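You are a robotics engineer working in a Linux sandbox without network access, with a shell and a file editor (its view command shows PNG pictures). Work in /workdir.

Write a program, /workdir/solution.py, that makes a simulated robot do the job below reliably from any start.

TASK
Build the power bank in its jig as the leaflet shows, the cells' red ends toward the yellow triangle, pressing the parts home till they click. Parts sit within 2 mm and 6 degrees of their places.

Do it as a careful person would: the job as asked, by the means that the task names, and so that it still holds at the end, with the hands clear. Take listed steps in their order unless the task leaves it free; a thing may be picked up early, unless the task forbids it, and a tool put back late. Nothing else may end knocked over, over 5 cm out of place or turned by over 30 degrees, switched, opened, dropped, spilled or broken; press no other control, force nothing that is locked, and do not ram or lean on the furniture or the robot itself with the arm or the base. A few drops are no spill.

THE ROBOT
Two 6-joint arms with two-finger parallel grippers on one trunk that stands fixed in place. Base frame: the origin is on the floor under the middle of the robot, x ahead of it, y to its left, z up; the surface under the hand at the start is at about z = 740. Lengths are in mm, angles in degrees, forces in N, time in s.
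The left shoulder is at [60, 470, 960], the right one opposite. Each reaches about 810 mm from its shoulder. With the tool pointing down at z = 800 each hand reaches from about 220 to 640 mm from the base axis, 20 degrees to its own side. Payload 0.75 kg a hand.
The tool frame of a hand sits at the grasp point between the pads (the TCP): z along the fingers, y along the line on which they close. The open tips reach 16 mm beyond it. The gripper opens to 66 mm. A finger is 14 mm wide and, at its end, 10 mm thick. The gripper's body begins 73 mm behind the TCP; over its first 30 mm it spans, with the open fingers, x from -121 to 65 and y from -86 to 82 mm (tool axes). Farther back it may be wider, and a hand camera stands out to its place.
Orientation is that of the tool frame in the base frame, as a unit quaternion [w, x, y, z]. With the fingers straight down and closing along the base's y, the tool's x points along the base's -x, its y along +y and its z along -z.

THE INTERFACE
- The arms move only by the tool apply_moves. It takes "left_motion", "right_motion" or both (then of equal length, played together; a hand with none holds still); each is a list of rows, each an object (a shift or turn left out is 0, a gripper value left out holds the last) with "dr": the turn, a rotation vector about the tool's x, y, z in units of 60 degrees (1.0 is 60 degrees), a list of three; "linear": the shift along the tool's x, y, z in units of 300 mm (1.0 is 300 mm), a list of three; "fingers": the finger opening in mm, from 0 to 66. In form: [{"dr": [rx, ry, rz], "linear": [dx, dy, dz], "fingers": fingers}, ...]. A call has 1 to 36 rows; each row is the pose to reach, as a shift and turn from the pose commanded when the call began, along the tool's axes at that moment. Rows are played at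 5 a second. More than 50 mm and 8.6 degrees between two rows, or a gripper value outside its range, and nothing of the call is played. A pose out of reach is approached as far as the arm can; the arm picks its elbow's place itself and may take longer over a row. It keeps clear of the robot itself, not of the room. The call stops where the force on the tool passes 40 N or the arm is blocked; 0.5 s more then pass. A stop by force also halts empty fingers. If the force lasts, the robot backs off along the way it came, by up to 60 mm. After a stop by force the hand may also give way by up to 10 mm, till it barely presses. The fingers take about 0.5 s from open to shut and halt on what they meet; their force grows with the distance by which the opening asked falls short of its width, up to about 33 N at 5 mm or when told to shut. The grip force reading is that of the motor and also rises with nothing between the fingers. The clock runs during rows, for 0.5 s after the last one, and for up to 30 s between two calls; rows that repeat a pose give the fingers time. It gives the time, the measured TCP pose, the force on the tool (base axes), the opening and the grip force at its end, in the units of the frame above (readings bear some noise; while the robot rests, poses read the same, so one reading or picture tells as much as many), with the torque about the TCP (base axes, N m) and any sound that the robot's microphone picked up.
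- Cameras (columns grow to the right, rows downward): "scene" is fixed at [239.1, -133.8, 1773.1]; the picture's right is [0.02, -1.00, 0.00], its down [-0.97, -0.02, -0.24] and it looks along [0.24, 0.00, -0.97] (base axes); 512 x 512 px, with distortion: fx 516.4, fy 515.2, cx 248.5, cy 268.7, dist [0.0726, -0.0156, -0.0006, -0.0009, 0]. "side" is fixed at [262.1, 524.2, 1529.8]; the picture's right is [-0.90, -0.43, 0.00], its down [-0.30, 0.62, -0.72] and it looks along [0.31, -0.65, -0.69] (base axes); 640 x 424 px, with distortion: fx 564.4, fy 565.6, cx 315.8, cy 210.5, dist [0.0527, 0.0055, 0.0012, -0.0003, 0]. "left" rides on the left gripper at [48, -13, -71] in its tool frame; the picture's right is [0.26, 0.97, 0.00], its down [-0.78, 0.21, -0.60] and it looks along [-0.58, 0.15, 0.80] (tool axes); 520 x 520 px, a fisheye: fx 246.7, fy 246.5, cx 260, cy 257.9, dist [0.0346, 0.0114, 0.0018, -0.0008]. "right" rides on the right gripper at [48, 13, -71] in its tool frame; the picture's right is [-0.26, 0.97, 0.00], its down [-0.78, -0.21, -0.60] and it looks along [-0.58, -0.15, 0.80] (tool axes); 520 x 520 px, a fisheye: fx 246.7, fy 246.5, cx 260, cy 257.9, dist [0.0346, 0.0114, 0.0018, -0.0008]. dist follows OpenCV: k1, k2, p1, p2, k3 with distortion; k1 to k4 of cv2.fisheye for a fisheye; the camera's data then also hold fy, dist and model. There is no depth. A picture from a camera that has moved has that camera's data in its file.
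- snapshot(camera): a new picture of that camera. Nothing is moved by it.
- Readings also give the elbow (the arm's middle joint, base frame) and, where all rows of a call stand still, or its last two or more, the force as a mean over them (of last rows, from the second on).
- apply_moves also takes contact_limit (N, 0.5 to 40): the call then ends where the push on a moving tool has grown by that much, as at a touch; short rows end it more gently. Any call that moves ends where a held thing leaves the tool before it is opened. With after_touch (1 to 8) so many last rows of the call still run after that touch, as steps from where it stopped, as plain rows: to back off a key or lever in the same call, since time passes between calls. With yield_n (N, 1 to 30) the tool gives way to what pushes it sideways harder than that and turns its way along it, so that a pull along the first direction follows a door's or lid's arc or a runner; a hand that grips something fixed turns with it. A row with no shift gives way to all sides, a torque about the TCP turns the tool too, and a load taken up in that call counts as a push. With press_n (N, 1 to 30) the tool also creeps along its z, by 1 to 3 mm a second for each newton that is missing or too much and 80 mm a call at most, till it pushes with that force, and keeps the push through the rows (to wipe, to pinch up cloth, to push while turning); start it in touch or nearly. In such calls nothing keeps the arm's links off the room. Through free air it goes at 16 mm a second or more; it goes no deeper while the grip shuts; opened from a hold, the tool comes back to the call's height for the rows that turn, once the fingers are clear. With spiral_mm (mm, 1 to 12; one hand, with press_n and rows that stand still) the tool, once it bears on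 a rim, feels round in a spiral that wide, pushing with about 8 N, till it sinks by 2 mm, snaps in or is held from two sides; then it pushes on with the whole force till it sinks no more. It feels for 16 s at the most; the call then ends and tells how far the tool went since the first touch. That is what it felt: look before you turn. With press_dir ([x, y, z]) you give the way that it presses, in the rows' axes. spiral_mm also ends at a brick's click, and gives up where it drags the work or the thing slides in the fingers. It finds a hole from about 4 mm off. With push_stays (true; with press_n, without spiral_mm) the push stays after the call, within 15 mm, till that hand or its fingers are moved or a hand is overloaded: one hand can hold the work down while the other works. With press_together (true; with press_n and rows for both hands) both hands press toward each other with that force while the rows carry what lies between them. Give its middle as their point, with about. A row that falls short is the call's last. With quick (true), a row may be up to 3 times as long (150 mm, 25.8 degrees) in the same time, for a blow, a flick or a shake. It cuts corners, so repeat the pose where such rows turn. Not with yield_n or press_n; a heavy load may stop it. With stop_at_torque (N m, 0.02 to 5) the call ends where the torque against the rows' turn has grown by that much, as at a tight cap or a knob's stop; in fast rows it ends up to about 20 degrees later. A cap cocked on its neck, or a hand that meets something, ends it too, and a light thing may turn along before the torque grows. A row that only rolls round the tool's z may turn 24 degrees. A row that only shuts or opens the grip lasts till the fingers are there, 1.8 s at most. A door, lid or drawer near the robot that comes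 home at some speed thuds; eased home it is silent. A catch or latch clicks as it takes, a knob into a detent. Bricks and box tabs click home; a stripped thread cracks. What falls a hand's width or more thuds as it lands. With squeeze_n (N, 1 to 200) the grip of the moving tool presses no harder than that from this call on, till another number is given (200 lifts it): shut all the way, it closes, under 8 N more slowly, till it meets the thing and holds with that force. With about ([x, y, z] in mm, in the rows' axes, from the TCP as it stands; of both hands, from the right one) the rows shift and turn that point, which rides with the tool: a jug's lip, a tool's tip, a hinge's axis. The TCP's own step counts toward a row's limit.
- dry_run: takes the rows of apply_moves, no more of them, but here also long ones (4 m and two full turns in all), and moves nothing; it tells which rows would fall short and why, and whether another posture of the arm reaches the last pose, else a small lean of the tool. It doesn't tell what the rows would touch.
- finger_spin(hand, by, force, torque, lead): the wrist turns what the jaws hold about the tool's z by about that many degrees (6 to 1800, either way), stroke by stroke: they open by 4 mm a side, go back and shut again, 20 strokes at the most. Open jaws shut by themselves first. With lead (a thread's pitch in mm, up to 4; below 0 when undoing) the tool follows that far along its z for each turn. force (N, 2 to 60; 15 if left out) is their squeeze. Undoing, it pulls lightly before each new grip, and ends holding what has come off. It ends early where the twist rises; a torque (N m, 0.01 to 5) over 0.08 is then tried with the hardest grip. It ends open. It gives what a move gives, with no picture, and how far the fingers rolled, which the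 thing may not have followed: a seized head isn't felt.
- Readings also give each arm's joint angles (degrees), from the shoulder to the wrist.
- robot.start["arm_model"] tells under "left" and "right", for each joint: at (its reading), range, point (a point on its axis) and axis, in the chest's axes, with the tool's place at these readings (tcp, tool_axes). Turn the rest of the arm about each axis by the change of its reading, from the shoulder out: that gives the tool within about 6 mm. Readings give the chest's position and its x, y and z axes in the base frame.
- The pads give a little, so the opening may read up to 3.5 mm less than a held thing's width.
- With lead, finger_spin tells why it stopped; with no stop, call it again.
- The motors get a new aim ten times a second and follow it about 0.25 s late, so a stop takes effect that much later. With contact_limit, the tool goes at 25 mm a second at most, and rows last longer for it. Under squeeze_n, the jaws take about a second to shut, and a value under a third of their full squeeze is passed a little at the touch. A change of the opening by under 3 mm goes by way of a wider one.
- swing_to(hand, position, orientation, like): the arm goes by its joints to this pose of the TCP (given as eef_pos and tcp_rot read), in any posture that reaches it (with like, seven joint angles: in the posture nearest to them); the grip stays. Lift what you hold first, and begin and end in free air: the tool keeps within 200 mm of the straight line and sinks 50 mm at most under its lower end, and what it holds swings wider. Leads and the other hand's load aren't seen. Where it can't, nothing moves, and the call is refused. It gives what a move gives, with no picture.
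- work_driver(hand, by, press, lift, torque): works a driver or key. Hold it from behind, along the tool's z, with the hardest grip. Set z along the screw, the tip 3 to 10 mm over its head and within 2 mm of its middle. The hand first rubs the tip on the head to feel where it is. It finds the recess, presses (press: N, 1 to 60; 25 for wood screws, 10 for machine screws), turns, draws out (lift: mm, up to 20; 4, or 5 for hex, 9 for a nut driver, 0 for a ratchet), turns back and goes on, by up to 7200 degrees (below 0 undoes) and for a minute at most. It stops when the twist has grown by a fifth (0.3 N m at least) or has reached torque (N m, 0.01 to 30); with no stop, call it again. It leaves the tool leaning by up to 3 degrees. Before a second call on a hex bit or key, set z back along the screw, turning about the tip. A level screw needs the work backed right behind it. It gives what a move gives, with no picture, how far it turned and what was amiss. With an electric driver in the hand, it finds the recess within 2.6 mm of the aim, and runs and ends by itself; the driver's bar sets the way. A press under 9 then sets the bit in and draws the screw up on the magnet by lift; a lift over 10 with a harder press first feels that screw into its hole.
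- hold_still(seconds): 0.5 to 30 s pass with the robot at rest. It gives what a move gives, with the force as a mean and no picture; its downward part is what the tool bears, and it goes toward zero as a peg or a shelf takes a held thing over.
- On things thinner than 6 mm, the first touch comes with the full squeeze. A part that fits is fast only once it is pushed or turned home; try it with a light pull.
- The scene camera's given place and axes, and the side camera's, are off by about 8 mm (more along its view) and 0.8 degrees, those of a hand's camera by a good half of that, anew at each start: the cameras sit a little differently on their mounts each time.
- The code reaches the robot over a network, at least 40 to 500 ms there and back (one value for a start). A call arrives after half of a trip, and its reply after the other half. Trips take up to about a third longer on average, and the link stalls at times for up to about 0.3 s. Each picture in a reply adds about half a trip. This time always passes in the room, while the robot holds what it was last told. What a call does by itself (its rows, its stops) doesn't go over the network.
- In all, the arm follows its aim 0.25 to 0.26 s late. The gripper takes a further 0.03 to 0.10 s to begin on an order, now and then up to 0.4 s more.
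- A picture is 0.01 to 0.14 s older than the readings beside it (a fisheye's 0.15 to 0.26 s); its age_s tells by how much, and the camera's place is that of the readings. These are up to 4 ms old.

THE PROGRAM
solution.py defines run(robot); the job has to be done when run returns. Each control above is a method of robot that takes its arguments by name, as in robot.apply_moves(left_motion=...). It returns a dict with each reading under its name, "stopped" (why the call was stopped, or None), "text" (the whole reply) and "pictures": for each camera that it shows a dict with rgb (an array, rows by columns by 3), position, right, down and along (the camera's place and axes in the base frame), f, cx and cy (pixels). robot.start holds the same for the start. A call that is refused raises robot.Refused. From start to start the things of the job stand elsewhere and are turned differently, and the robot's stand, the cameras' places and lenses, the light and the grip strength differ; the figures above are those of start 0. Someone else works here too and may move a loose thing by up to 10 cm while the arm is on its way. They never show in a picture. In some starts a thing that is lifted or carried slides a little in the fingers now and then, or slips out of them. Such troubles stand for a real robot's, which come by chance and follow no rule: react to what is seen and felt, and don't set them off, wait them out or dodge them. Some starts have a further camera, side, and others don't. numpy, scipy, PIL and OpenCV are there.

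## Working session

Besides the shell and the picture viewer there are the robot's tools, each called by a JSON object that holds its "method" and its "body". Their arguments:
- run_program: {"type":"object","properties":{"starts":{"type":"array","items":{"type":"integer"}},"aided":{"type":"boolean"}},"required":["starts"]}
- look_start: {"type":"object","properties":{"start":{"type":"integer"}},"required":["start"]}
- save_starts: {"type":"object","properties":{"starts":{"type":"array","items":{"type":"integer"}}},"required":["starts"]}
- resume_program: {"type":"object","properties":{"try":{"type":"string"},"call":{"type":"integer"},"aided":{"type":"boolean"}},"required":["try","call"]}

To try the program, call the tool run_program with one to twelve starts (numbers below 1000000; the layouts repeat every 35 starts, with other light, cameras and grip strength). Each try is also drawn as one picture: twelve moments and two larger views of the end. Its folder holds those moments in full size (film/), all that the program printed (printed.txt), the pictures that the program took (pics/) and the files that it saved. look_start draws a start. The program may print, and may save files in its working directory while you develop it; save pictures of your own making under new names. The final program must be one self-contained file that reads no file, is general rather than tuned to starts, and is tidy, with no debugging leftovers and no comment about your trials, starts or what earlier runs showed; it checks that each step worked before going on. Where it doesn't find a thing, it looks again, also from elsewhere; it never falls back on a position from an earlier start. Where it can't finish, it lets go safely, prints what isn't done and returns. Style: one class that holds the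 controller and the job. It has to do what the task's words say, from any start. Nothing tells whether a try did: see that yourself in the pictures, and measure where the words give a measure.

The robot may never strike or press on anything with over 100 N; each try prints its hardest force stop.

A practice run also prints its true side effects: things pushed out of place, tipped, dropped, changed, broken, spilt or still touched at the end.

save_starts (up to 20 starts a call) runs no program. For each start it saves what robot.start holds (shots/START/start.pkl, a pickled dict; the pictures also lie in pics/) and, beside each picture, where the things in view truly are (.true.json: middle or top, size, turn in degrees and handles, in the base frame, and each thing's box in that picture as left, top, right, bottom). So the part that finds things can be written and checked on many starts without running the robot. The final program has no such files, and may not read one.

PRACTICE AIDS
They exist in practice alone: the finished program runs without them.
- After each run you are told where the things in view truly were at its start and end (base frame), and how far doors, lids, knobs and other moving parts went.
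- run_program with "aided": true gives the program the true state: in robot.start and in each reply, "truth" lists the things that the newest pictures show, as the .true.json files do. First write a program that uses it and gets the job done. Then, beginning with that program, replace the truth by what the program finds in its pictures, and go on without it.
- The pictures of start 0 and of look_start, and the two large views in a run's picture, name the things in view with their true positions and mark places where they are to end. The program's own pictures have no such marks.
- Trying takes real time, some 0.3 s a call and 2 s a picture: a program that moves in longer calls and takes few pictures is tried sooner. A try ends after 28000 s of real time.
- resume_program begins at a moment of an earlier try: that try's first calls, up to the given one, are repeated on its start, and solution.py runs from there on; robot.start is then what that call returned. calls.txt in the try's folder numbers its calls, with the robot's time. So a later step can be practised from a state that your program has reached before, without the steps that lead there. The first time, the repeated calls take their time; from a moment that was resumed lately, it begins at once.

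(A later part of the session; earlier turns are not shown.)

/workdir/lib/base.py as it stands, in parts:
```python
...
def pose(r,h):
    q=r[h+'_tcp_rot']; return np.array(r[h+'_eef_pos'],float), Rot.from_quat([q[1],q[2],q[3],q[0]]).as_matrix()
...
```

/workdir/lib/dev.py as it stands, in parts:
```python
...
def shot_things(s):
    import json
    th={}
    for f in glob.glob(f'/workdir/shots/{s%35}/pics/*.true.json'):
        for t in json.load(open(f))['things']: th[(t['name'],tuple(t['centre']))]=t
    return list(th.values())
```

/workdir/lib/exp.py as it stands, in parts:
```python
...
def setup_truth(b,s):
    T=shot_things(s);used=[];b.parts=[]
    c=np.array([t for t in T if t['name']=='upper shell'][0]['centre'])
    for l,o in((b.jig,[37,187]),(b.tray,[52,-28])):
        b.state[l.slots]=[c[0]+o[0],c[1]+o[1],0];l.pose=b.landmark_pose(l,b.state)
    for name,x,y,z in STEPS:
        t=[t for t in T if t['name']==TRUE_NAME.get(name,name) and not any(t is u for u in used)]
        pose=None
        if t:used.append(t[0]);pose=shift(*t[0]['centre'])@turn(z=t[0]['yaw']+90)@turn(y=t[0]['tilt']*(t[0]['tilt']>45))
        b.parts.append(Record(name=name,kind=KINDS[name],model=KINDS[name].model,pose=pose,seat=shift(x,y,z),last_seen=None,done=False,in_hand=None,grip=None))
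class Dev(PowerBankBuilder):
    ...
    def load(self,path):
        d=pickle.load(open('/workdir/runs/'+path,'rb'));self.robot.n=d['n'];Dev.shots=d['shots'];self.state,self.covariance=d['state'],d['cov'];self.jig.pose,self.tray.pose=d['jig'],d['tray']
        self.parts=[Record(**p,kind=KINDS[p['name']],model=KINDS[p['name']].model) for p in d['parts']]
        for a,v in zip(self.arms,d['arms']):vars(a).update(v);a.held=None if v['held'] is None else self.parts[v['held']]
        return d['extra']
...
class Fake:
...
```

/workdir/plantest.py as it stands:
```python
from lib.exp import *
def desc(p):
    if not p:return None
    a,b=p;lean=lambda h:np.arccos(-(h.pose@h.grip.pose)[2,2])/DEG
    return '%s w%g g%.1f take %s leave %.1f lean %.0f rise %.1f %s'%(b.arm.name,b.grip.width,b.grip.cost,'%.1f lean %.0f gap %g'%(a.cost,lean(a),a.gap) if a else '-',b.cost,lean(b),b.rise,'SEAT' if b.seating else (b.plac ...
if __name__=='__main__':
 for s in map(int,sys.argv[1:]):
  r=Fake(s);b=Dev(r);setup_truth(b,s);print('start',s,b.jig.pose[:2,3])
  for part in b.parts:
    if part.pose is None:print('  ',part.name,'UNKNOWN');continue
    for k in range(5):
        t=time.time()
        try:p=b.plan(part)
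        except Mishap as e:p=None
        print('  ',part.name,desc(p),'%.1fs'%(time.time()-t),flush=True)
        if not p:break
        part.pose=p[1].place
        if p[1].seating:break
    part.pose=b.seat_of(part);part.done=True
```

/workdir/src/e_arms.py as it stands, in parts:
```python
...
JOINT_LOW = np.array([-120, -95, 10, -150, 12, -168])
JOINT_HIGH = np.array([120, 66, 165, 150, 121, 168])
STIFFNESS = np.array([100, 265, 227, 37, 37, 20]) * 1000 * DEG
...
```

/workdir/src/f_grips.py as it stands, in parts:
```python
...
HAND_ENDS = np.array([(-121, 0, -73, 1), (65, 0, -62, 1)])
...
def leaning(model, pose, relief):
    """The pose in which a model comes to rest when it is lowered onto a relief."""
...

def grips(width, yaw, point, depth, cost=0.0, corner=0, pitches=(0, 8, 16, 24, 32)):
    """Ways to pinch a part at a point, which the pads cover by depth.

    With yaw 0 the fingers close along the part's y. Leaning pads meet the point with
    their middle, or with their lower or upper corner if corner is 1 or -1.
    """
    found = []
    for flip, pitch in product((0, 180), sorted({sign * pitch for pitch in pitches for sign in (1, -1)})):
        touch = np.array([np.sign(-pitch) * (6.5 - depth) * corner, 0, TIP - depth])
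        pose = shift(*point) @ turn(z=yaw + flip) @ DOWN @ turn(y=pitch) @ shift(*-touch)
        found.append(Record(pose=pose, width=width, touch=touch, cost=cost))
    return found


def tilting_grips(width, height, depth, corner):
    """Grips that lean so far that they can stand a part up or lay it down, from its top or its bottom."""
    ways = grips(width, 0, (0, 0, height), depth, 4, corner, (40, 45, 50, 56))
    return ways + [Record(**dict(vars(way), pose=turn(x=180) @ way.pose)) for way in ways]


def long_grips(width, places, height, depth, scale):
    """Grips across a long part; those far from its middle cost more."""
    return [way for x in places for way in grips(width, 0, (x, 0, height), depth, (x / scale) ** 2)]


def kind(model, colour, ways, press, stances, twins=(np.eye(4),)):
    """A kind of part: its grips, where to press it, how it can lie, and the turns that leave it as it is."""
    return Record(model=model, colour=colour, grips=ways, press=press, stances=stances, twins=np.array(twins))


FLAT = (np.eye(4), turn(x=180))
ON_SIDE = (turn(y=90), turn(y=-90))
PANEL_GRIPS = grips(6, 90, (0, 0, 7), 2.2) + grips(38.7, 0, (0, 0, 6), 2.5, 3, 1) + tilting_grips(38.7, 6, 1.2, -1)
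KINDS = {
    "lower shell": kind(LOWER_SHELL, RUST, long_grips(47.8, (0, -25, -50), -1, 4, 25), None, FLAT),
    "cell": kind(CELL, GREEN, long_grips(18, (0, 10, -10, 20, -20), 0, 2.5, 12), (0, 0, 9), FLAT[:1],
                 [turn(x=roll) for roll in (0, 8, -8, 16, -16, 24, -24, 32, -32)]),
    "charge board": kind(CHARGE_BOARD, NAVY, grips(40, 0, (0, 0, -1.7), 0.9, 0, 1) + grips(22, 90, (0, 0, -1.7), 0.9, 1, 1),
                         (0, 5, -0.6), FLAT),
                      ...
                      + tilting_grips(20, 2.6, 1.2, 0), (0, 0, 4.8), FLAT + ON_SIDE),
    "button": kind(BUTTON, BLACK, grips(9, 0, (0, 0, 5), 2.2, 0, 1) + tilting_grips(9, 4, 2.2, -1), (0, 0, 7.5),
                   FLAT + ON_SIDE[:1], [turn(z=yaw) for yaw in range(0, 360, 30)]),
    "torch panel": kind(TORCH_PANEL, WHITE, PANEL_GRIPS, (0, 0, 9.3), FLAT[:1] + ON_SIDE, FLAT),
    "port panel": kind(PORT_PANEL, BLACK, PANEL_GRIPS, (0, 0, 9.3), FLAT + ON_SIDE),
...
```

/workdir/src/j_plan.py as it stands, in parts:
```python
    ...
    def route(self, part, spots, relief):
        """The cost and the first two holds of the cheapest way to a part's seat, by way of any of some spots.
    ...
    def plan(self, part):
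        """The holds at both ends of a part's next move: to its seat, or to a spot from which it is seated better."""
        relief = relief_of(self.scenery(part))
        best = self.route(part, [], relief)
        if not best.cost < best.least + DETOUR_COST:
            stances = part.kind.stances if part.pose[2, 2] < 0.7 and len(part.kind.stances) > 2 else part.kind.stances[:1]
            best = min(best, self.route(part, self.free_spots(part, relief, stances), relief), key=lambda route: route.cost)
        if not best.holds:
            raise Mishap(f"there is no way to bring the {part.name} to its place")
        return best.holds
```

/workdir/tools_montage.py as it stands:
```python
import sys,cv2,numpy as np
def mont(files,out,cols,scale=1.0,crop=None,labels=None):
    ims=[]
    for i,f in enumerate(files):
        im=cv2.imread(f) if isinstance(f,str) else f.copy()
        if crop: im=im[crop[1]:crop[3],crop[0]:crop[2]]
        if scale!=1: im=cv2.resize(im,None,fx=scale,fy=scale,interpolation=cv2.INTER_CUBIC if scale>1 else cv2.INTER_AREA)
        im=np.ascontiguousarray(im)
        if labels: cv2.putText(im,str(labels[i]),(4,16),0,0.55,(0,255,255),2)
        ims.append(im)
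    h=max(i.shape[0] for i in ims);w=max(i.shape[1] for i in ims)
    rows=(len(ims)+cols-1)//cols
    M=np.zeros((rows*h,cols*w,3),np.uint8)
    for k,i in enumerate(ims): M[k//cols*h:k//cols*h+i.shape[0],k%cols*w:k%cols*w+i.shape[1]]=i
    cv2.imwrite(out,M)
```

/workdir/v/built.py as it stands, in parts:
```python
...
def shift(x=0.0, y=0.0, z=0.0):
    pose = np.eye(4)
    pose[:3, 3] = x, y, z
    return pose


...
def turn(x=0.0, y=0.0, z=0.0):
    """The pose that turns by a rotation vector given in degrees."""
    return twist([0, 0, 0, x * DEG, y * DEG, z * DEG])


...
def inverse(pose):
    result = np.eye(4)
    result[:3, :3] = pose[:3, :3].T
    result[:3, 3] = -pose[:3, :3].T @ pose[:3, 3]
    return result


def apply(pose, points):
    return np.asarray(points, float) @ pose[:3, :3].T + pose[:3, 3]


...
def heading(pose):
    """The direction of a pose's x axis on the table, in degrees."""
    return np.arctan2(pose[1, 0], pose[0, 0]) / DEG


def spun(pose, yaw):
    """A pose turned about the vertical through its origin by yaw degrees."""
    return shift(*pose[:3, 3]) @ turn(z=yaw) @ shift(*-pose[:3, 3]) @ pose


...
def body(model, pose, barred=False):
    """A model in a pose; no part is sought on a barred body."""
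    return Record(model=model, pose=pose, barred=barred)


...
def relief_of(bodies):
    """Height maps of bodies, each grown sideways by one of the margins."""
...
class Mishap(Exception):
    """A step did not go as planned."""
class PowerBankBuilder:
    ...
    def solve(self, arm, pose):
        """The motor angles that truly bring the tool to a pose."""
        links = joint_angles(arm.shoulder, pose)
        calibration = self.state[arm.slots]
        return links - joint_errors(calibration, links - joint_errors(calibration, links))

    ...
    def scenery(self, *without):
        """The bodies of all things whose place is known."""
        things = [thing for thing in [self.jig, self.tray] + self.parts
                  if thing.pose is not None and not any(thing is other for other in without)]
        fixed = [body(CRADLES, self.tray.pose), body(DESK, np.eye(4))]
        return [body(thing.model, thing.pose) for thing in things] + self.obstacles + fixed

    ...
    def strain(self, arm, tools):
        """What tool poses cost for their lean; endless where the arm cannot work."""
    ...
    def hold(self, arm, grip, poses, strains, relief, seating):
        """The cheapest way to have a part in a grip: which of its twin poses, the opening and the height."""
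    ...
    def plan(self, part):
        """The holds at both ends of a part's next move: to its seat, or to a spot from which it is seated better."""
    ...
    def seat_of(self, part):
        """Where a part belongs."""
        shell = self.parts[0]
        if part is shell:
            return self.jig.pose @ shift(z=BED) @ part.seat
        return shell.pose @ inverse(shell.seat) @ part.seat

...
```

```bash
cd /workdir && cat > t3.py <<'EOF'
from lib.exp import *
from plantest import desc
def diag(b,part):
    relief=relief_of(b.scenery(part));sort=part.kind
    for tag,pose,seat in(('take',part.pose,False),('seat',b.seat_of(part),True)):
        for arm in b.arms:
            st=np.array([b.strain(arm,pose@sort.twins@g.pose) for g in sort.grips]);H=[b.hold(arm,g,pose@sort.twins,x,relief,seat) for g,x in zip(sort.grips,st)]
            print('     ',tag,arm.name,'d%d'%np.hypot(*(pose[:2,3]-arm.shoulder[:2])),'bound %.1f n%d'%(st.min(),np.isfinite(st.min(1)).sum()),'true %.1f n%d'%(min(h.cost for h in H),sum(np.isfinite(h.cost) for h in H)))
for s in map(int,sys.argv[1:]):
  r=Fake(s);b=Dev(r);setup_truth(b,s);print('start',s,b.jig.pose[:2,3]);moves=0;t0=time.time();worst=[]
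  for part in b.parts:
    if part.pose is None:print('  ',part.name,'UNKNOWN');continue
    for k in range(5):
        try:p=b.plan(part)
        except Mishap as e:print('  ',part.name,'NONE',k,part.pose[:3,3],round(heading(part.pose)));diag(b,part);break
        moves+=1
        if p[0].cost>12 or p[1].cost>12 or k>1:print('  ',part.name,desc(p))
        part.pose=p[1].place
        if p[1].seating:break
    part.pose=b.seat_of(part);part.done=True
  print('   moves',moves,'%.0fs'%(time.time()-t0),flush=True)
EOF
(timeout 500 ./py t3.py 4 24 25 > v/p1.txt 2>&1 &) ; timeout 500 ./py t3.py 5 17 31 > v/p2.txt 2>&1; sleep 15; cat v/p1.txt v/p2.txt
```

```text
start 4 [465.  50.]
   cell NONE 0 [ 703. -230.  749.] -75
      take left d950 bound inf n0 true inf n0
      take right d686 bound 7.1 n18 true inf n0
      seat left d608 bound 0.4 n60 true 2.9 n60
      seat right d696 bound 5.7 n28 true 10.0 n26
   charge board NONE 0 [580. -57. 755.] 0
      take left d740 bound inf n0 true inf n0
      take right d664 bound inf n0 true inf n0
      seat left d537 bound 0.0 n28 true 2.4 n28
      seat right d619 bound 1.8 n10 true 5.8 n10
   torch panel NONE 0 [ 642. -257.  746.] -50
      take left d931 bound inf n0 true inf n0
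      take right d619 bound inf n0 true inf n0
      seat left d645 bound 7.1 n14 true 7.1 n10
      seat right d714 bound inf n0 true inf n0
   upper shell right w47.8 g4.0 take 7.1 lean 32 gap 63.8 leave 14.7 lean 32 rise 1.1 SEAT
   moves 15 12s
start 24 [365. 150.]
   cell NONE 0 [ 329. -131.  754.] 174
      take left d658 bound inf n0 true inf n0
      take right d432 bound inf n0 true inf n0
      seat left d418 bound 0.0 n90 true 2.1 n90
      seat right d691 bound 7.1 n38 true 11.7 n30
   cell left w18 g0.7 take 6.4 lean 29 gap 27 leave 13.5 lean 25 rise 11.6 SEAT
   torch panel NONE 0 [ 547. -147.  744.] -150
      take left d786 bound inf n0 true inf n0
      take right d584 bound 8.0 n4 true inf n0
      seat left d504 bound 0.0 n44 true 0.2 n40
      seat right d732 bound inf n0 true inf n0
   moves 16 13s
start 25 [365. 200.]
   cell NONE 0 [368. -85. 754.] -8
      take left d634 bound inf n0 true inf n0
      take right d493 bound inf n0 true inf n0
      seat left d382 bound 0.0 n90 true 2.1 n90
      seat right d737 bound inf n0 true inf n0
   button NONE 0 [ 539. -141.  744.] -8
      take left d776 bound inf n0 true inf n0
      take right d581 bound 8.0 n10 true inf n0
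      seat left d367 bound 0.0 n28 true 0.0 n28
      seat right d698 bound 11.1 n10 true 12.4 n8
   port panel NONE 0 [ 360. -167.  746.] -141
      take left d704 bound inf n0 true inf n0
      take right d426 bound inf n0 true inf n0
      seat left d348 bound 0.0 n46 true 0.0 n44
      seat right d705 bound inf n0 true inf n0
   moves 14 15s
start 5 [365. 200.]
   cell NONE 0 [ 516. -231.  749.] 5
      take left d836 bound inf n0 true inf n0
      take right d514 bound inf n0 true inf n0
      seat left d382 bound 0.0 n90 true 2.1 n90
      seat right d737 bound inf n0 true inf n0
   moves 18 12s
start 17 [415.   0.]
   cell NONE 0 [ 356. -254.  754.] 79
      take left d782 bound inf n0 true inf n0
      take right d366 bound inf n0 true inf n0
      seat left d566 bound 0.0 n84 true 2.1 n82
      seat right d584 bound 0.0 n78 true 2.1 n78
   cell NONE 0 [ 320. -225.  754.] -12
      take left d742 bound inf n0 true inf n0
      take right d357 bound inf n0 true inf n0
      seat left d609 bound 0.4 n66 true 2.9 n66
      seat right d625 bound 0.9 n60 true 3.2 n60
   moves 10 8s
start 31 [365. 100.]
   cell NONE 0 [ 337. -279.  749.] 178
      take left d798 bound inf n0 true inf n0
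      take right d336 bound inf n0 true inf n0
      seat left d517 bound 0.0 n90 true 4.0 n76
      seat right d659 bound 3.5 n54 true 7.6 n54
   moves 17 13s
```

```bash
cd /workdir && python3 - <<'EOF'
def sub(path, old, new, count=1):
    s=open(path).read(); assert old in s, (path, old[:60]); open(path,'w').write(s.replace(old,new,count))
F='src/f_grips.py'
sub(F,"corner=0, pitches=(0, 8, 16, 24, 32)):","corner=0, pitches=(0, 8, 16, 24, 32, 40, 47)):")
sub(F,'''def tilting_grips(width, height, depth, corner):
    """Grips that lean so far that they can stand a part up or lay it down, from its top or its bottom."""
    ways = grips(width, 0, (0, 0, height), depth, 4, corner, (40, 45, 50, 56))
    return ways + [Record(**dict(vars(way), pose=turn(x=180) @ way.pose)) for way in ways]


def long_grips(width, places, height, depth, scale):
    """Grips across a long part; those far from its middle cost more."""
    return [way for x in places for way in grips(width, 0, (x, 0, height), depth, (x / scale) ** 2)]
''','''def in_stances(stances, ways):
    """Grips that are given for a part as it lies in each of some stances."""
    return [Record(**dict(vars(way), pose=inverse(stance) @ way.pose)) for stance in stances for way in ways]


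def tilting_grips(width, height, depth, corner):
    """Grips that lean so far that they can stand a part up or lay it down, from its top or its bottom."""
    return in_stances(FLAT, grips(width, 0, (0, 0, height), depth, 4, corner, (40, 45, 50, 56)))


def long_grips(width, places, height, depth, scale, cost=0):
    """Grips across a long part; those far from its middle cost more."""
    return [way for x in places for way in grips(width, 0, (x, 0, height), depth, cost + (x / scale) ** 2)]
''')
sub(F,'''PANEL_GRIPS = grips(6, 90, (0, 0, 7), 2.2) + grips(38.7, 0, (0, 0, 6), 2.5, 3, 1) + tilting_grips(38.7, 6, 1.2, -1)
''','''PANEL_GRIPS = (grips(6, 90, (0, 0, 7), 2.2) + grips(38.7, 0, (0, 0, 6), 2.5, 3, 1) + tilting_grips(38.7, 6, 1.2, -1)
               + in_stances(ON_SIDE, grips(18.6, 90, (0, 0, 0.8), 2, 1, 1) + grips(38.7, 0, (0, 0, 0), 1.3, 3, 1)))
''')
sub(F,'''long_grips(18, (0, 10, -10, 20, -20), 0, 2.5, 12), (0, 0, 9), FLAT[:1],
                 [turn(x=roll) for roll in (0, 8, -8, 16, -16, 24, -24, 32, -32)]),''','''long_grips(18, (0, 10, -10, 20, -20), 0, 2.5, 12) + long_grips(18, (0, 15, -15), 0, 0.3, 12, 8),
                 (0, 0, 9), FLAT[:1], [turn(x=roll) for roll in (0, 8, -8, 16, -16, 22, -22, 28, -28, 33, -33)]),''')
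sub(F,'''tilting_grips(9, 4, 2.2, -1), (0, 0, 7.5),
                   FLAT''','''tilting_grips(9, 4, 2.2, -1)
                   + in_stances(ON_SIDE[:1], grips(9, 0, (0, 0, 0), 2, 1, 1) + grips(15, 90, (0, 0, 0.5), 2, 1, 1)), (0, 0, 7.5),
                   FLAT''')
sub('lib/exp.py',"(t[0]['tilt']>45))","(t[0]['tilt']>45 and name!='cell'))")
sub('lib/exp.py',"        b.parts.append(","        if t and name!='cell' and t[0]['tilt']>45:pose=leaning(KINDS[name].model,shift(*t[0]['centre'])@turn(z=t[0]['yaw']+90)@turn(y=90),relief_of([body(TRAY,b.tray.pose)]))\n        b.parts.append(")
EOF
(timeout 570 ./py t3.py $(seq 0 2 34) > v/p1.txt 2>&1 &) ; timeout 570 ./py t3.py $(seq 1 2 33) > v/p2.txt 2>&1; sleep 5; cat v/p1.txt v/p2.txt | paste -sd' ' | sed 's/start /\nS/g; s/  */ /g' | cut -c1-600
```

```text
S0 [415. 50.] moves 15 10s 
S2 [365. 50.] button UNKNOWN torch panel right w38.7 g4.0 take 8.0 lean 34 gap 54.7 leave 21.3 lean 47 rise 0.0 (array([240., 38., 749.]), 0, 'up1.0') moves 12 8s 
S4 [465. 50.] cell NONE 0 [ 703. -230. 749.] -75 take left d950 bound inf n0 true inf n0 take right d686 bound 7.6 n52 true inf n0 seat left d608 bound 0.4 n127 true 2.0 n122 seat right d696 bound 7.1 n70 true 10.8 n58 charge board right w40 g0.0 take 11.1 lean 40 gap 56 leave 25.5 lean 40 rise 8.1 SEAT torch panel left w38.7 g4.0 take 8.0 lean 34 gap 54.7 leave 21.3 lean 47 rise 0.0 (array([340., 32., 749.]), 0, 'up1.0') torch panel left w38.7 g3.0 take 7.1 lean 32 gap 54.7 leave 14.2 lean 32 rise 0.0 SEAT upper shell right w47.8 g4.0 take 7.1 lean 32 gap 63.8 leave 14.7 lean 32 rise 1.1 SEAT
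S6 [365. 200.] moves 19 12s 
S8 [365. 200.] moves 18 8s 
S10 [365. 100.] cell left w18 g0.0 take 4.0 lean 24 gap 34 leave 13.5 lean 25 rise 11.6 SEAT moves 17 11s 
S12 [365. 200.] moves 19 12s 
S14 [365. 200.] moves 18 11s 
S16 [350. 197.] moves 18 10s 
S18 [415. 50.] cell NONE 0 [ 733. -205. 749.] 71 take left d953 bound inf n0 true inf n0 take right d723 bound 13.9 n2 true inf n0 seat left d526 bound 0.0 n177 true 1.2 n175 seat right d626 bound 0.9 n133 true 2.2 n133 moves 14 12s 
S20 [365. 200.] moves 18 20s 
S22 [365. 200.] moves 19 13s 
S24 [365. 150.] moves 20 18s 
S26 [365. 200.] cell NONE 0 [605. 52. 749.] -93 take left d686 bound 5.9 n62 true inf n0 take right d754 bound inf n0 true inf n0 seat left d382 bound 0.0 n198 true 1.2 n196 seat right d737 bound inf n0 true inf n0 cell right w18 g2.8 take 15.3 lean 47 gap 34 leave 15.7 lean 47 rise 0.0 (array([322., -58., 754.]), -90, 'up1.0') moves 17 19s 
S28 [415. 50.] moves 16 10s 
S30 [365. 50.] moves 14 6s 
S32 [365. 200.] moves 19 16s 
S34 [415. 50.] moves 14 8s 
S1 [409. 48.] moves 16 9s 
S3 [365. 100.] moves 19 14s 
S5 [365. 200.] moves 20 13s 
S7 [365. 100.] moves 19 13s 
S9 [365. 200.] moves 20 12s 
S11 [365. 200.] moves 19 11s 
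S13 [365. 50.] moves 14 8s 
S15 [365. 50.] moves 14 9s 
S17 [415. 0.] cell NONE 0 [ 320. -225. 754.] -12 take left d742 bound inf n0 true inf n0 take right d357 bound 0.0 n192 true inf n0 seat left d609 bound 0.4 n133 true 2.0 n128 seat right d625 bound 0.9 n127 true 2.2 n122 moves 11 15s 
S19 [365. 100.] cell NONE 0 [ 719. -242. 749.] -52 take left d970 bound inf n0 true inf n0 take right d697 bound 8.0 n20 true inf n0 seat left d456 bound 0.0 n198 true 1.2 n196 seat right d645 bound 2.2 n131 true 4.4 n131 moves 18 20s 
S21 [365. 100.] torch panel right w6 g0.0 take 15.3 lean 47 gap 22 leave 15.3 lean 47 rise 0.0 (array([246., 42., 749.]), -90, 'up1.0') moves 19 15s 
S23 [415. 50.] button right w9 g0.0 take 15.3 lean 47 gap 25 leave 15.3 lean 47 rise 0.0 (array([296., -8., 748.]), 0, 'up1.0') port panel NONE 0 [ 675. -201. 749.] 69 take left d910 bound inf n0 true inf n0 take right d671 bound inf n0 true inf n0 seat left d499 bound 0.0 n50 true 0.0 n50 seat right d586 bound 0.4 n32 true 0.4 n32 moves 14 11s 
S25 [365. 200.] button right w9 g4.0 take 8.0 lean 34 gap 25 leave 22.6 lean 47 rise 0.0 (array([320., -42., 752.]), 0, 'up1.0') button left w9 g0.0 take 0.0 lean 0 gap 25 leave 0.0 lean 0 rise 0.0 SEAT port panel right w38.7 g4.0 take 6.1 lean 30 gap 54.7 leave 21.3 lean 47 rise 0.0 (array([320., -42., 754.]), 120, 'up1.0') moves 21 49s 
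S27 [365. 50.] moves 13 6s 
S29 [365. 50.] moves 14 8s 
S31 [365. 100.] cell right w18 g8.0 take 19.4 lean 22 gap 34 leave 6.1 lean 16 rise 6.4 SEAT moves 19 19s 
S33 [365. 100.] moves 18 16s
```

```bash
cd /workdir && python3 - <<'EOF'
def sub(path, old, new, count=1):
    s=open(path).read(); assert old in s, (path, old[:60]); open(path,'w').write(s.replace(old,new,count))
F='src/f_grips.py'
sub(F,"for way in grips(width, 0, (x, 0, height), depth, cost + (x / scale) ** 2)]","for way in grips(width, 0, (x, 0, height), depth, cost + (x / scale) ** 2, corner)]")
sub(F,"depth, scale, cost=0):","depth, scale, cost=0, corner=0):")
sub(F,"long_grips(18, (0, 15, -15), 0, 0.3, 12, 8)","long_grips(18, (0, 18, -18), 0, 1.2, 12, 6, 1)")
EOF
cat > t4.py <<'EOF'
from lib.exp import *
b=Dev(Fake(23));setup_truth(b,23);p=b.parts[9];arm=b.right
for g in p.kind.grips[:52]:
    t=p.pose@g.pose;j=b.solve(arm,t)
    if j[2]>12:print(g.width,j,'%.1f'%np.linalg.norm(t[:3,3]-200*t[:3,2]-arm.shoulder),(t[2]@HAND_ENDS.T),b.strain(arm,t))
EOF
./py t4.py; timeout 570 ./py t3.py 4 18 26 19 | cut -c1-150
```

```text
6 [  31.3    70.78   31.68  -28.95   60.03 -116.9 ] 596.4 [765.49 854.73] inf
6 [  33.18   66.96   43.01  -41.38   52.04 -104.84] 582.9 [744.72 855.85] inf
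6 [ 34.72  65.9   48.92 -53.57  48.69 -93.18] 573.6 [726.7  855.23] inf
6 [ 34.72  65.9   48.92 -53.57  48.69  86.82] 573.6 [903.69 760.16] inf
6 [ 33.18  66.96  43.01 -41.38  52.04  75.16] 582.9 [900.27 772.28] inf
6 [ 31.3   70.78  31.68 -28.95  60.03  63.1 ] 596.4 [893.73 785.84] inf
38.7 [ 12.66  66.63  47.03  52.8   49.84 -86.04] 576.7 [905.41 761.88] inf
38.7 [ 14.23  67.95  40.68  40.84  53.41 -74.59] 586.1 [901.61 773.63] inf
38.7 [ 16.14  72.61  27.81  28.56  62.1  -62.52] 599.7 [894.6 786.7] inf
38.7 [ 16.14  72.61  27.81  28.56  62.1  117.48] 599.7 [766.36 855.59] inf
38.7 [ 14.23  67.95  40.68  40.84  53.41 105.41] 586.1 [746.06 857.19] inf
38.7 [12.66 66.63 47.03 52.8  49.84 93.96] 576.7 [728.42 856.95] inf
start 4 [465.  50.]
   cell NONE 0 [ 703. -230.  749.] -75
      take left d950 bound inf n0 true inf n0
      take right d686 bound 7.6 n54 true inf n0
      seat left d608 bound 0.4 n127 true 2.1 n123
      seat right d696 bound 7.1 n68 true 10.1 n56
   charge board right w40 g0.0 take 11.1 lean 40 gap 56 leave 25.5 lean 40 rise 8.1 SEAT
   torch panel left w38.7 g4.0 take 8.0 lean 34 gap 54.7 leave 21.3 lean 47 rise 0.0 (array([340.,  32., 749.]), 0, 'up1.0')
   torch panel left w38.7 g3.0 take 7.1 lean 32 gap 54.7 leave 14.2 lean 32 rise 0.0 SEAT
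   upper shell right w47.8 g4.0 take 7.1 lean 32 gap 63.8 leave 14.7 lean 32 rise 1.1 SEAT
   moves 19 12s
start 18 [415.  50.]
   cell NONE 0 [ 733. -205.  749.] 71
      take left d953 bound inf n0 true inf n0
      take right d723 bound 13.9 n5 true inf n0
      seat left d526 bound 0.0 n179 true 1.6 n177
      seat right d626 bound 0.9 n133 true 2.3 n133
   moves 14 8s
start 26 [365. 200.]
   cell left w18 g8.2 take 22.8 lean 32 gap 22 leave 9.8 lean 24 rise 4.5 SEAT
   cell right w18 g8.2 take 13.3 lean 43 gap 27 leave 11.1 lean 40 rise 0.0 (array([322., -58., 754.]), -90, 'up1.0')
   moves 18 11s
start 19 [365. 100.]
   cell NONE 0 [ 719. -242.  749.] -52
      take left d970 bound inf n0 true inf n0
      take right d697 bound 8.0 n18 true inf n0
      seat left d456 bound 0.0 n198 true 1.6 n196
      seat right d645 bound 2.2 n131 true 4.5 n131
   moves 18 13s
```

```bash
cd /workdir && ./py -c "
import pickle
s=pickle.load(open('shots/0/start.pkl','rb'))
m=s['arm_model']['right']
for k,v in m.items():print(k,v)
print([k for k in s if not k.startswith(('left','right'))])
"; grep -h -i "short\|reach" runs/00[4-9]*/printed.txt runs/01*/printed.txt | cut -c1-260 | sort | uniq | head -20
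```

```text
at [23.77, 3.82, 0.0, 99.58, -0.02, 77.21, 23.57]
range [[-175.0, 175.0], [-104.0, 70.0], [0.0, 0.0], [2.0, 178.0], [-175.0, 175.0], [-105.0, 126.0], [-175.0, 175.0]]
point [[60.0, -470.0, -48.0], [60.0, -470.0, 0.0], [60.0, -470.0, 0.0], [132.7, -438.0, 295.4], [310.7, -359.6, 249.0], [399.7, -320.4, 225.9], [398.7, -320.9, 121.1]]
axis [[0.0, 0.0, 1.0], [-0.403, 0.9152, 0.0], [0.0, 0.0, 0.0], [-0.403, 0.9152, 0.0], [0.8903, 0.3921, -0.2317], [-0.4031, 0.9152, -0.0004], [-0.0095, -0.0046, -0.9999]]
slides [False, False, False, False, False, False, False]
tcp [397.9, -321.3, 26.1]
tool_axes [[-1.0, -0.0028, 0.0087], [-0.0028, 1.0, -0.0046], [-0.0087, -0.0046, -1.0]]
['stopped', 'text', 'clock', 'chest position', 'chest axes', 'pictures', 'arm_model']
{'stopped': None, 'text': 'left hand would fall short: row 1 (row 1: the arm is stretched; short by 259.0 mm and 0.0 degrees; no clear posture reaches the last pose from here)', 'left hand would fall short': 'row 1 (row 1: the arm is stretched; short by 259.0 
```

```bash
cd /workdir && python3 - <<'EOF'
def sub(path, old, new, count=1):
    s=open(path).read(); assert old in s, (path, old[:60]); open(path,'w').write(s.replace(old,new,count))
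sub('src/e_arms.py',"[120, 66, 165","[120, 69, 165")
sub('src/j_plan.py','''        if not best.holds:
            raise Mishap(f"there is no way to bring the {part.name} to its place")
        return best.holds
''','''        return best.holds

    def turning_hold(self, part):
        """A hold askew across a part that cannot be taken as it lies; closing the fingers turns it."""
        model, relief, best = part.model, relief_of(self.scenery(part)), Record(cost=np.inf)
        extent = np.ptp(apply(part.pose, model.corners), axis=0)
        length = int(np.argmax(model.high - model.low))
        along = shift(*part.pose[:3, 3]) @ turn(z=np.arctan2(part.pose[1, length], part.pose[0, length]) / DEG)
        extent = np.ptp(apply(inverse(along) @ part.pose, model.corners), axis=0)
        for skew, place in product((25, -25, 40, -40, 55, -55), (0, 0.25, -0.25)):
            width = extent[1] / np.cos(skew * DEG) + 14 * np.tan(abs(skew) * DEG)
            if width > 61:
                continue
            for grip in grips(width, skew, (place * extent[0], 0, 0), min(extent[2] / 3.6, 5), corner=1):
                grip.pose = inverse(part.pose) @ along @ grip.pose
                for arm in self.arms:
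                    hold = self.hold(arm, grip, part.pose[None], self.strain(arm, part.pose @ grip.pose[None]), relief, False)
                    hold.cost += abs(skew) / 20 + 8 * abs(place)
                    best = min(best, hold, key=lambda option: option.cost)
        if np.isinf(best.cost):
            raise Mishap(f"the {part.name} lies where the hands cannot take it")
        return best

    def choose_among_equals(self, part):
        """Lets a step use that one of the loose parts of its kind which is easiest to take."""
        def effort(other):
            relief = relief_of(self.scenery(other))
            return min(self.route(other, [], relief).taking, 1e6)

        equals = [other for other in self.parts if other.kind is part.kind and not other.done and other.pose is not None]
        if len(equals) > 1:
            other = min(equals, key=effort)
            part.pose, other.pose, part.last_seen, other.last_seen = other.pose, part.pose, other.last_seen, part.last_seen
''')
sub('src/j_plan.py','''            relief = relief_of(self.scenery(other))
            return min(self.route(other, [], relief).taking, 1e6)
''','''            relief, poses, least = relief_of(self.scenery(other)), other.pose @ other.kind.twins, np.inf
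            for arm, grip in product(self.arms, other.kind.grips):
                if grip.cost < least:
                    least = min(least, grip.cost + self.hold(arm, grip, poses, self.strain(arm, poses @ grip.pose), relief, False).cost)
            return least
''')
sub('src/j_plan.py',"        extent = np.ptp(apply(part.pose, model.corners), axis=0)\n","")
sub('t3.py',"        try:p=b.plan(part)\n        except Mishap as e:print('  ',part.name,'NONE',k,part.pose[:3,3],round(heading(part.pose)));diag(b,part);break\n",
"""        if k==0:b.choose_among_equals(part)
        p=b.plan(part)
        if not p:
            print('  ',part.name,'NONE',k,part.pose[:3,3],round(heading(part.pose)))
            try:h=b.turning_hold(part)
            except Mishap:diag(b,part);break
            t=part.pose@h.grip.pose;print('   turn',h.cost,h.grip.width,h.gap,np.arccos(-t[2,2])/DEG);a=np.arctan2(t[0,1],-t[1,1])/DEG;part.pose=spun(part.pose,((a-heading(part.pose)+90)%180-90)*.8);continue
""")
EOF
(timeout 570 ./py t3.py 4 18 26 19 > v/p1.txt 2>&1 &) ; timeout 570 ./py t3.py 17 31 23 16 21 > v/p2.txt 2>&1; sleep 10; cat v/p1.txt v/p2.txt | cut -c1-150
```

```text
start 4 [465.  50.]
   cell NONE 0 [ 703. -230.  749.] -75
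   turn 13.861111111111118 51.6271707541388 66 40.000000000000014
   cell left w18 g0.0 take 3.5 lean 16 gap 27 leave 9.0 lean 16 rise 13.5 SEAT
   charge board right w40 g0.0 take 7.1 lean 32 gap 56 leave 16.9 lean 32 rise 6.7 SEAT
   torch panel left w38.7 g4.0 take 8.0 lean 34 gap 54.7 leave 21.3 lean 47 rise 0.0 (array([340.,  32., 749.]), 0, 'up1.0')
   torch panel left w38.7 g3.0 take 7.1 lean 32 gap 54.7 leave 14.2 lean 32 rise 0.0 SEAT
   upper shell right w47.8 g4.0 take 7.1 lean 32 gap 63.8 leave 14.7 lean 32 rise 1.1 SEAT
   moves 21 17s
start 18 [415.  50.]
   cell NONE 0 [ 733. -205.  749.] 71
   turn 22.46259077707804 35.43270469412678 51.43270469412678 47.0
   cell left w18 g0.7 take 0.0 lean 0 gap 34 leave 4.7 lean 0 rise 11.7 SEAT
   moves 16 13s
start 26 [365. 200.]
   moves 19 19s
start 19 [365. 100.]
   cell NONE 0 [ 719. -242.  749.] -52
   turn 13.861111111111123 51.6271707541388 66 40.00000000000002
   cell left w18 g0.7 take 0.0 lean 0 gap 34 leave 4.4 lean 8 rise 8.9 SEAT
   moves 20 29s
start 17 [415.   0.]
   cell NONE 0 [ 320. -225.  754.] -12
      take left d742 bound inf n0 true inf n0
      take right d357 bound 0.0 n192 true inf n0
      seat left d625 bound 0.9 n129 true 6.1 n59
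      seat right d609 bound 0.4 n137 true 3.5 n133
   moves 11 24s
start 31 [365. 100.]
   moves 19 33s
start 23 [415.  50.]
   port panel right w6 g0.0 take 15.3 lean 47 gap 22 leave 15.3 lean 47 rise 0.0 (array([296.,  -8., 749.]), 90, 'up1.0')
   moves 16 13s
start 16 [350. 197.]
   moves 18 13s
start 21 [365. 100.]
   moves 19 14s
```

```bash
cd /workdir && ./py -c "
from tools_montage import mont
from lib.dev import shot_things
mont(['shots/17/pics/000_scene.png','shots/31/pics/000_scene.png'],'v/a.png',2,2.5,(170,200,430,400))
for t in shot_things(17):print(t['name'],t['centre'],t['yaw'],t['tilt'])
"
```

```text
lower shell [378.0, -107.0, 760.0] -90.0 0
upper shell [378.0, -187.0, 759.0] -90.0 0
lithium cell [356.0, -254.0, 754.0] 169.0 126
lithium cell [320.0, -225.0, 754.0] -102.0 90
lithium cell [646.0, -396.0, 749.0] -128.0 0
lithium cell [422.0, -321.0, 754.0] -90.0 0
charge board [530.0, -107.0, 755.0] -90.0 0
charge indicator [530.0, -165.0, 758.0] -90.0 0
power button [529.0, -406.0, 747.0] -167.0 0
indicator window [530.0, -255.0, 755.0] -90.0 0
port panel [361.0, -411.0, 749.0] -165.0 0
torch panel [451.0, -369.0, 752.0] 107.0 9
power bank jig [415.0, 0.0, 753.0] -90.0 0
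pressure plate [515.0, -483.0, 757.0] -90.0 0
replacement screen [355.0, -483.0, 754.0] -90.0 0
phone board [435.0, -575.0, 746.0] -90.0 0
```

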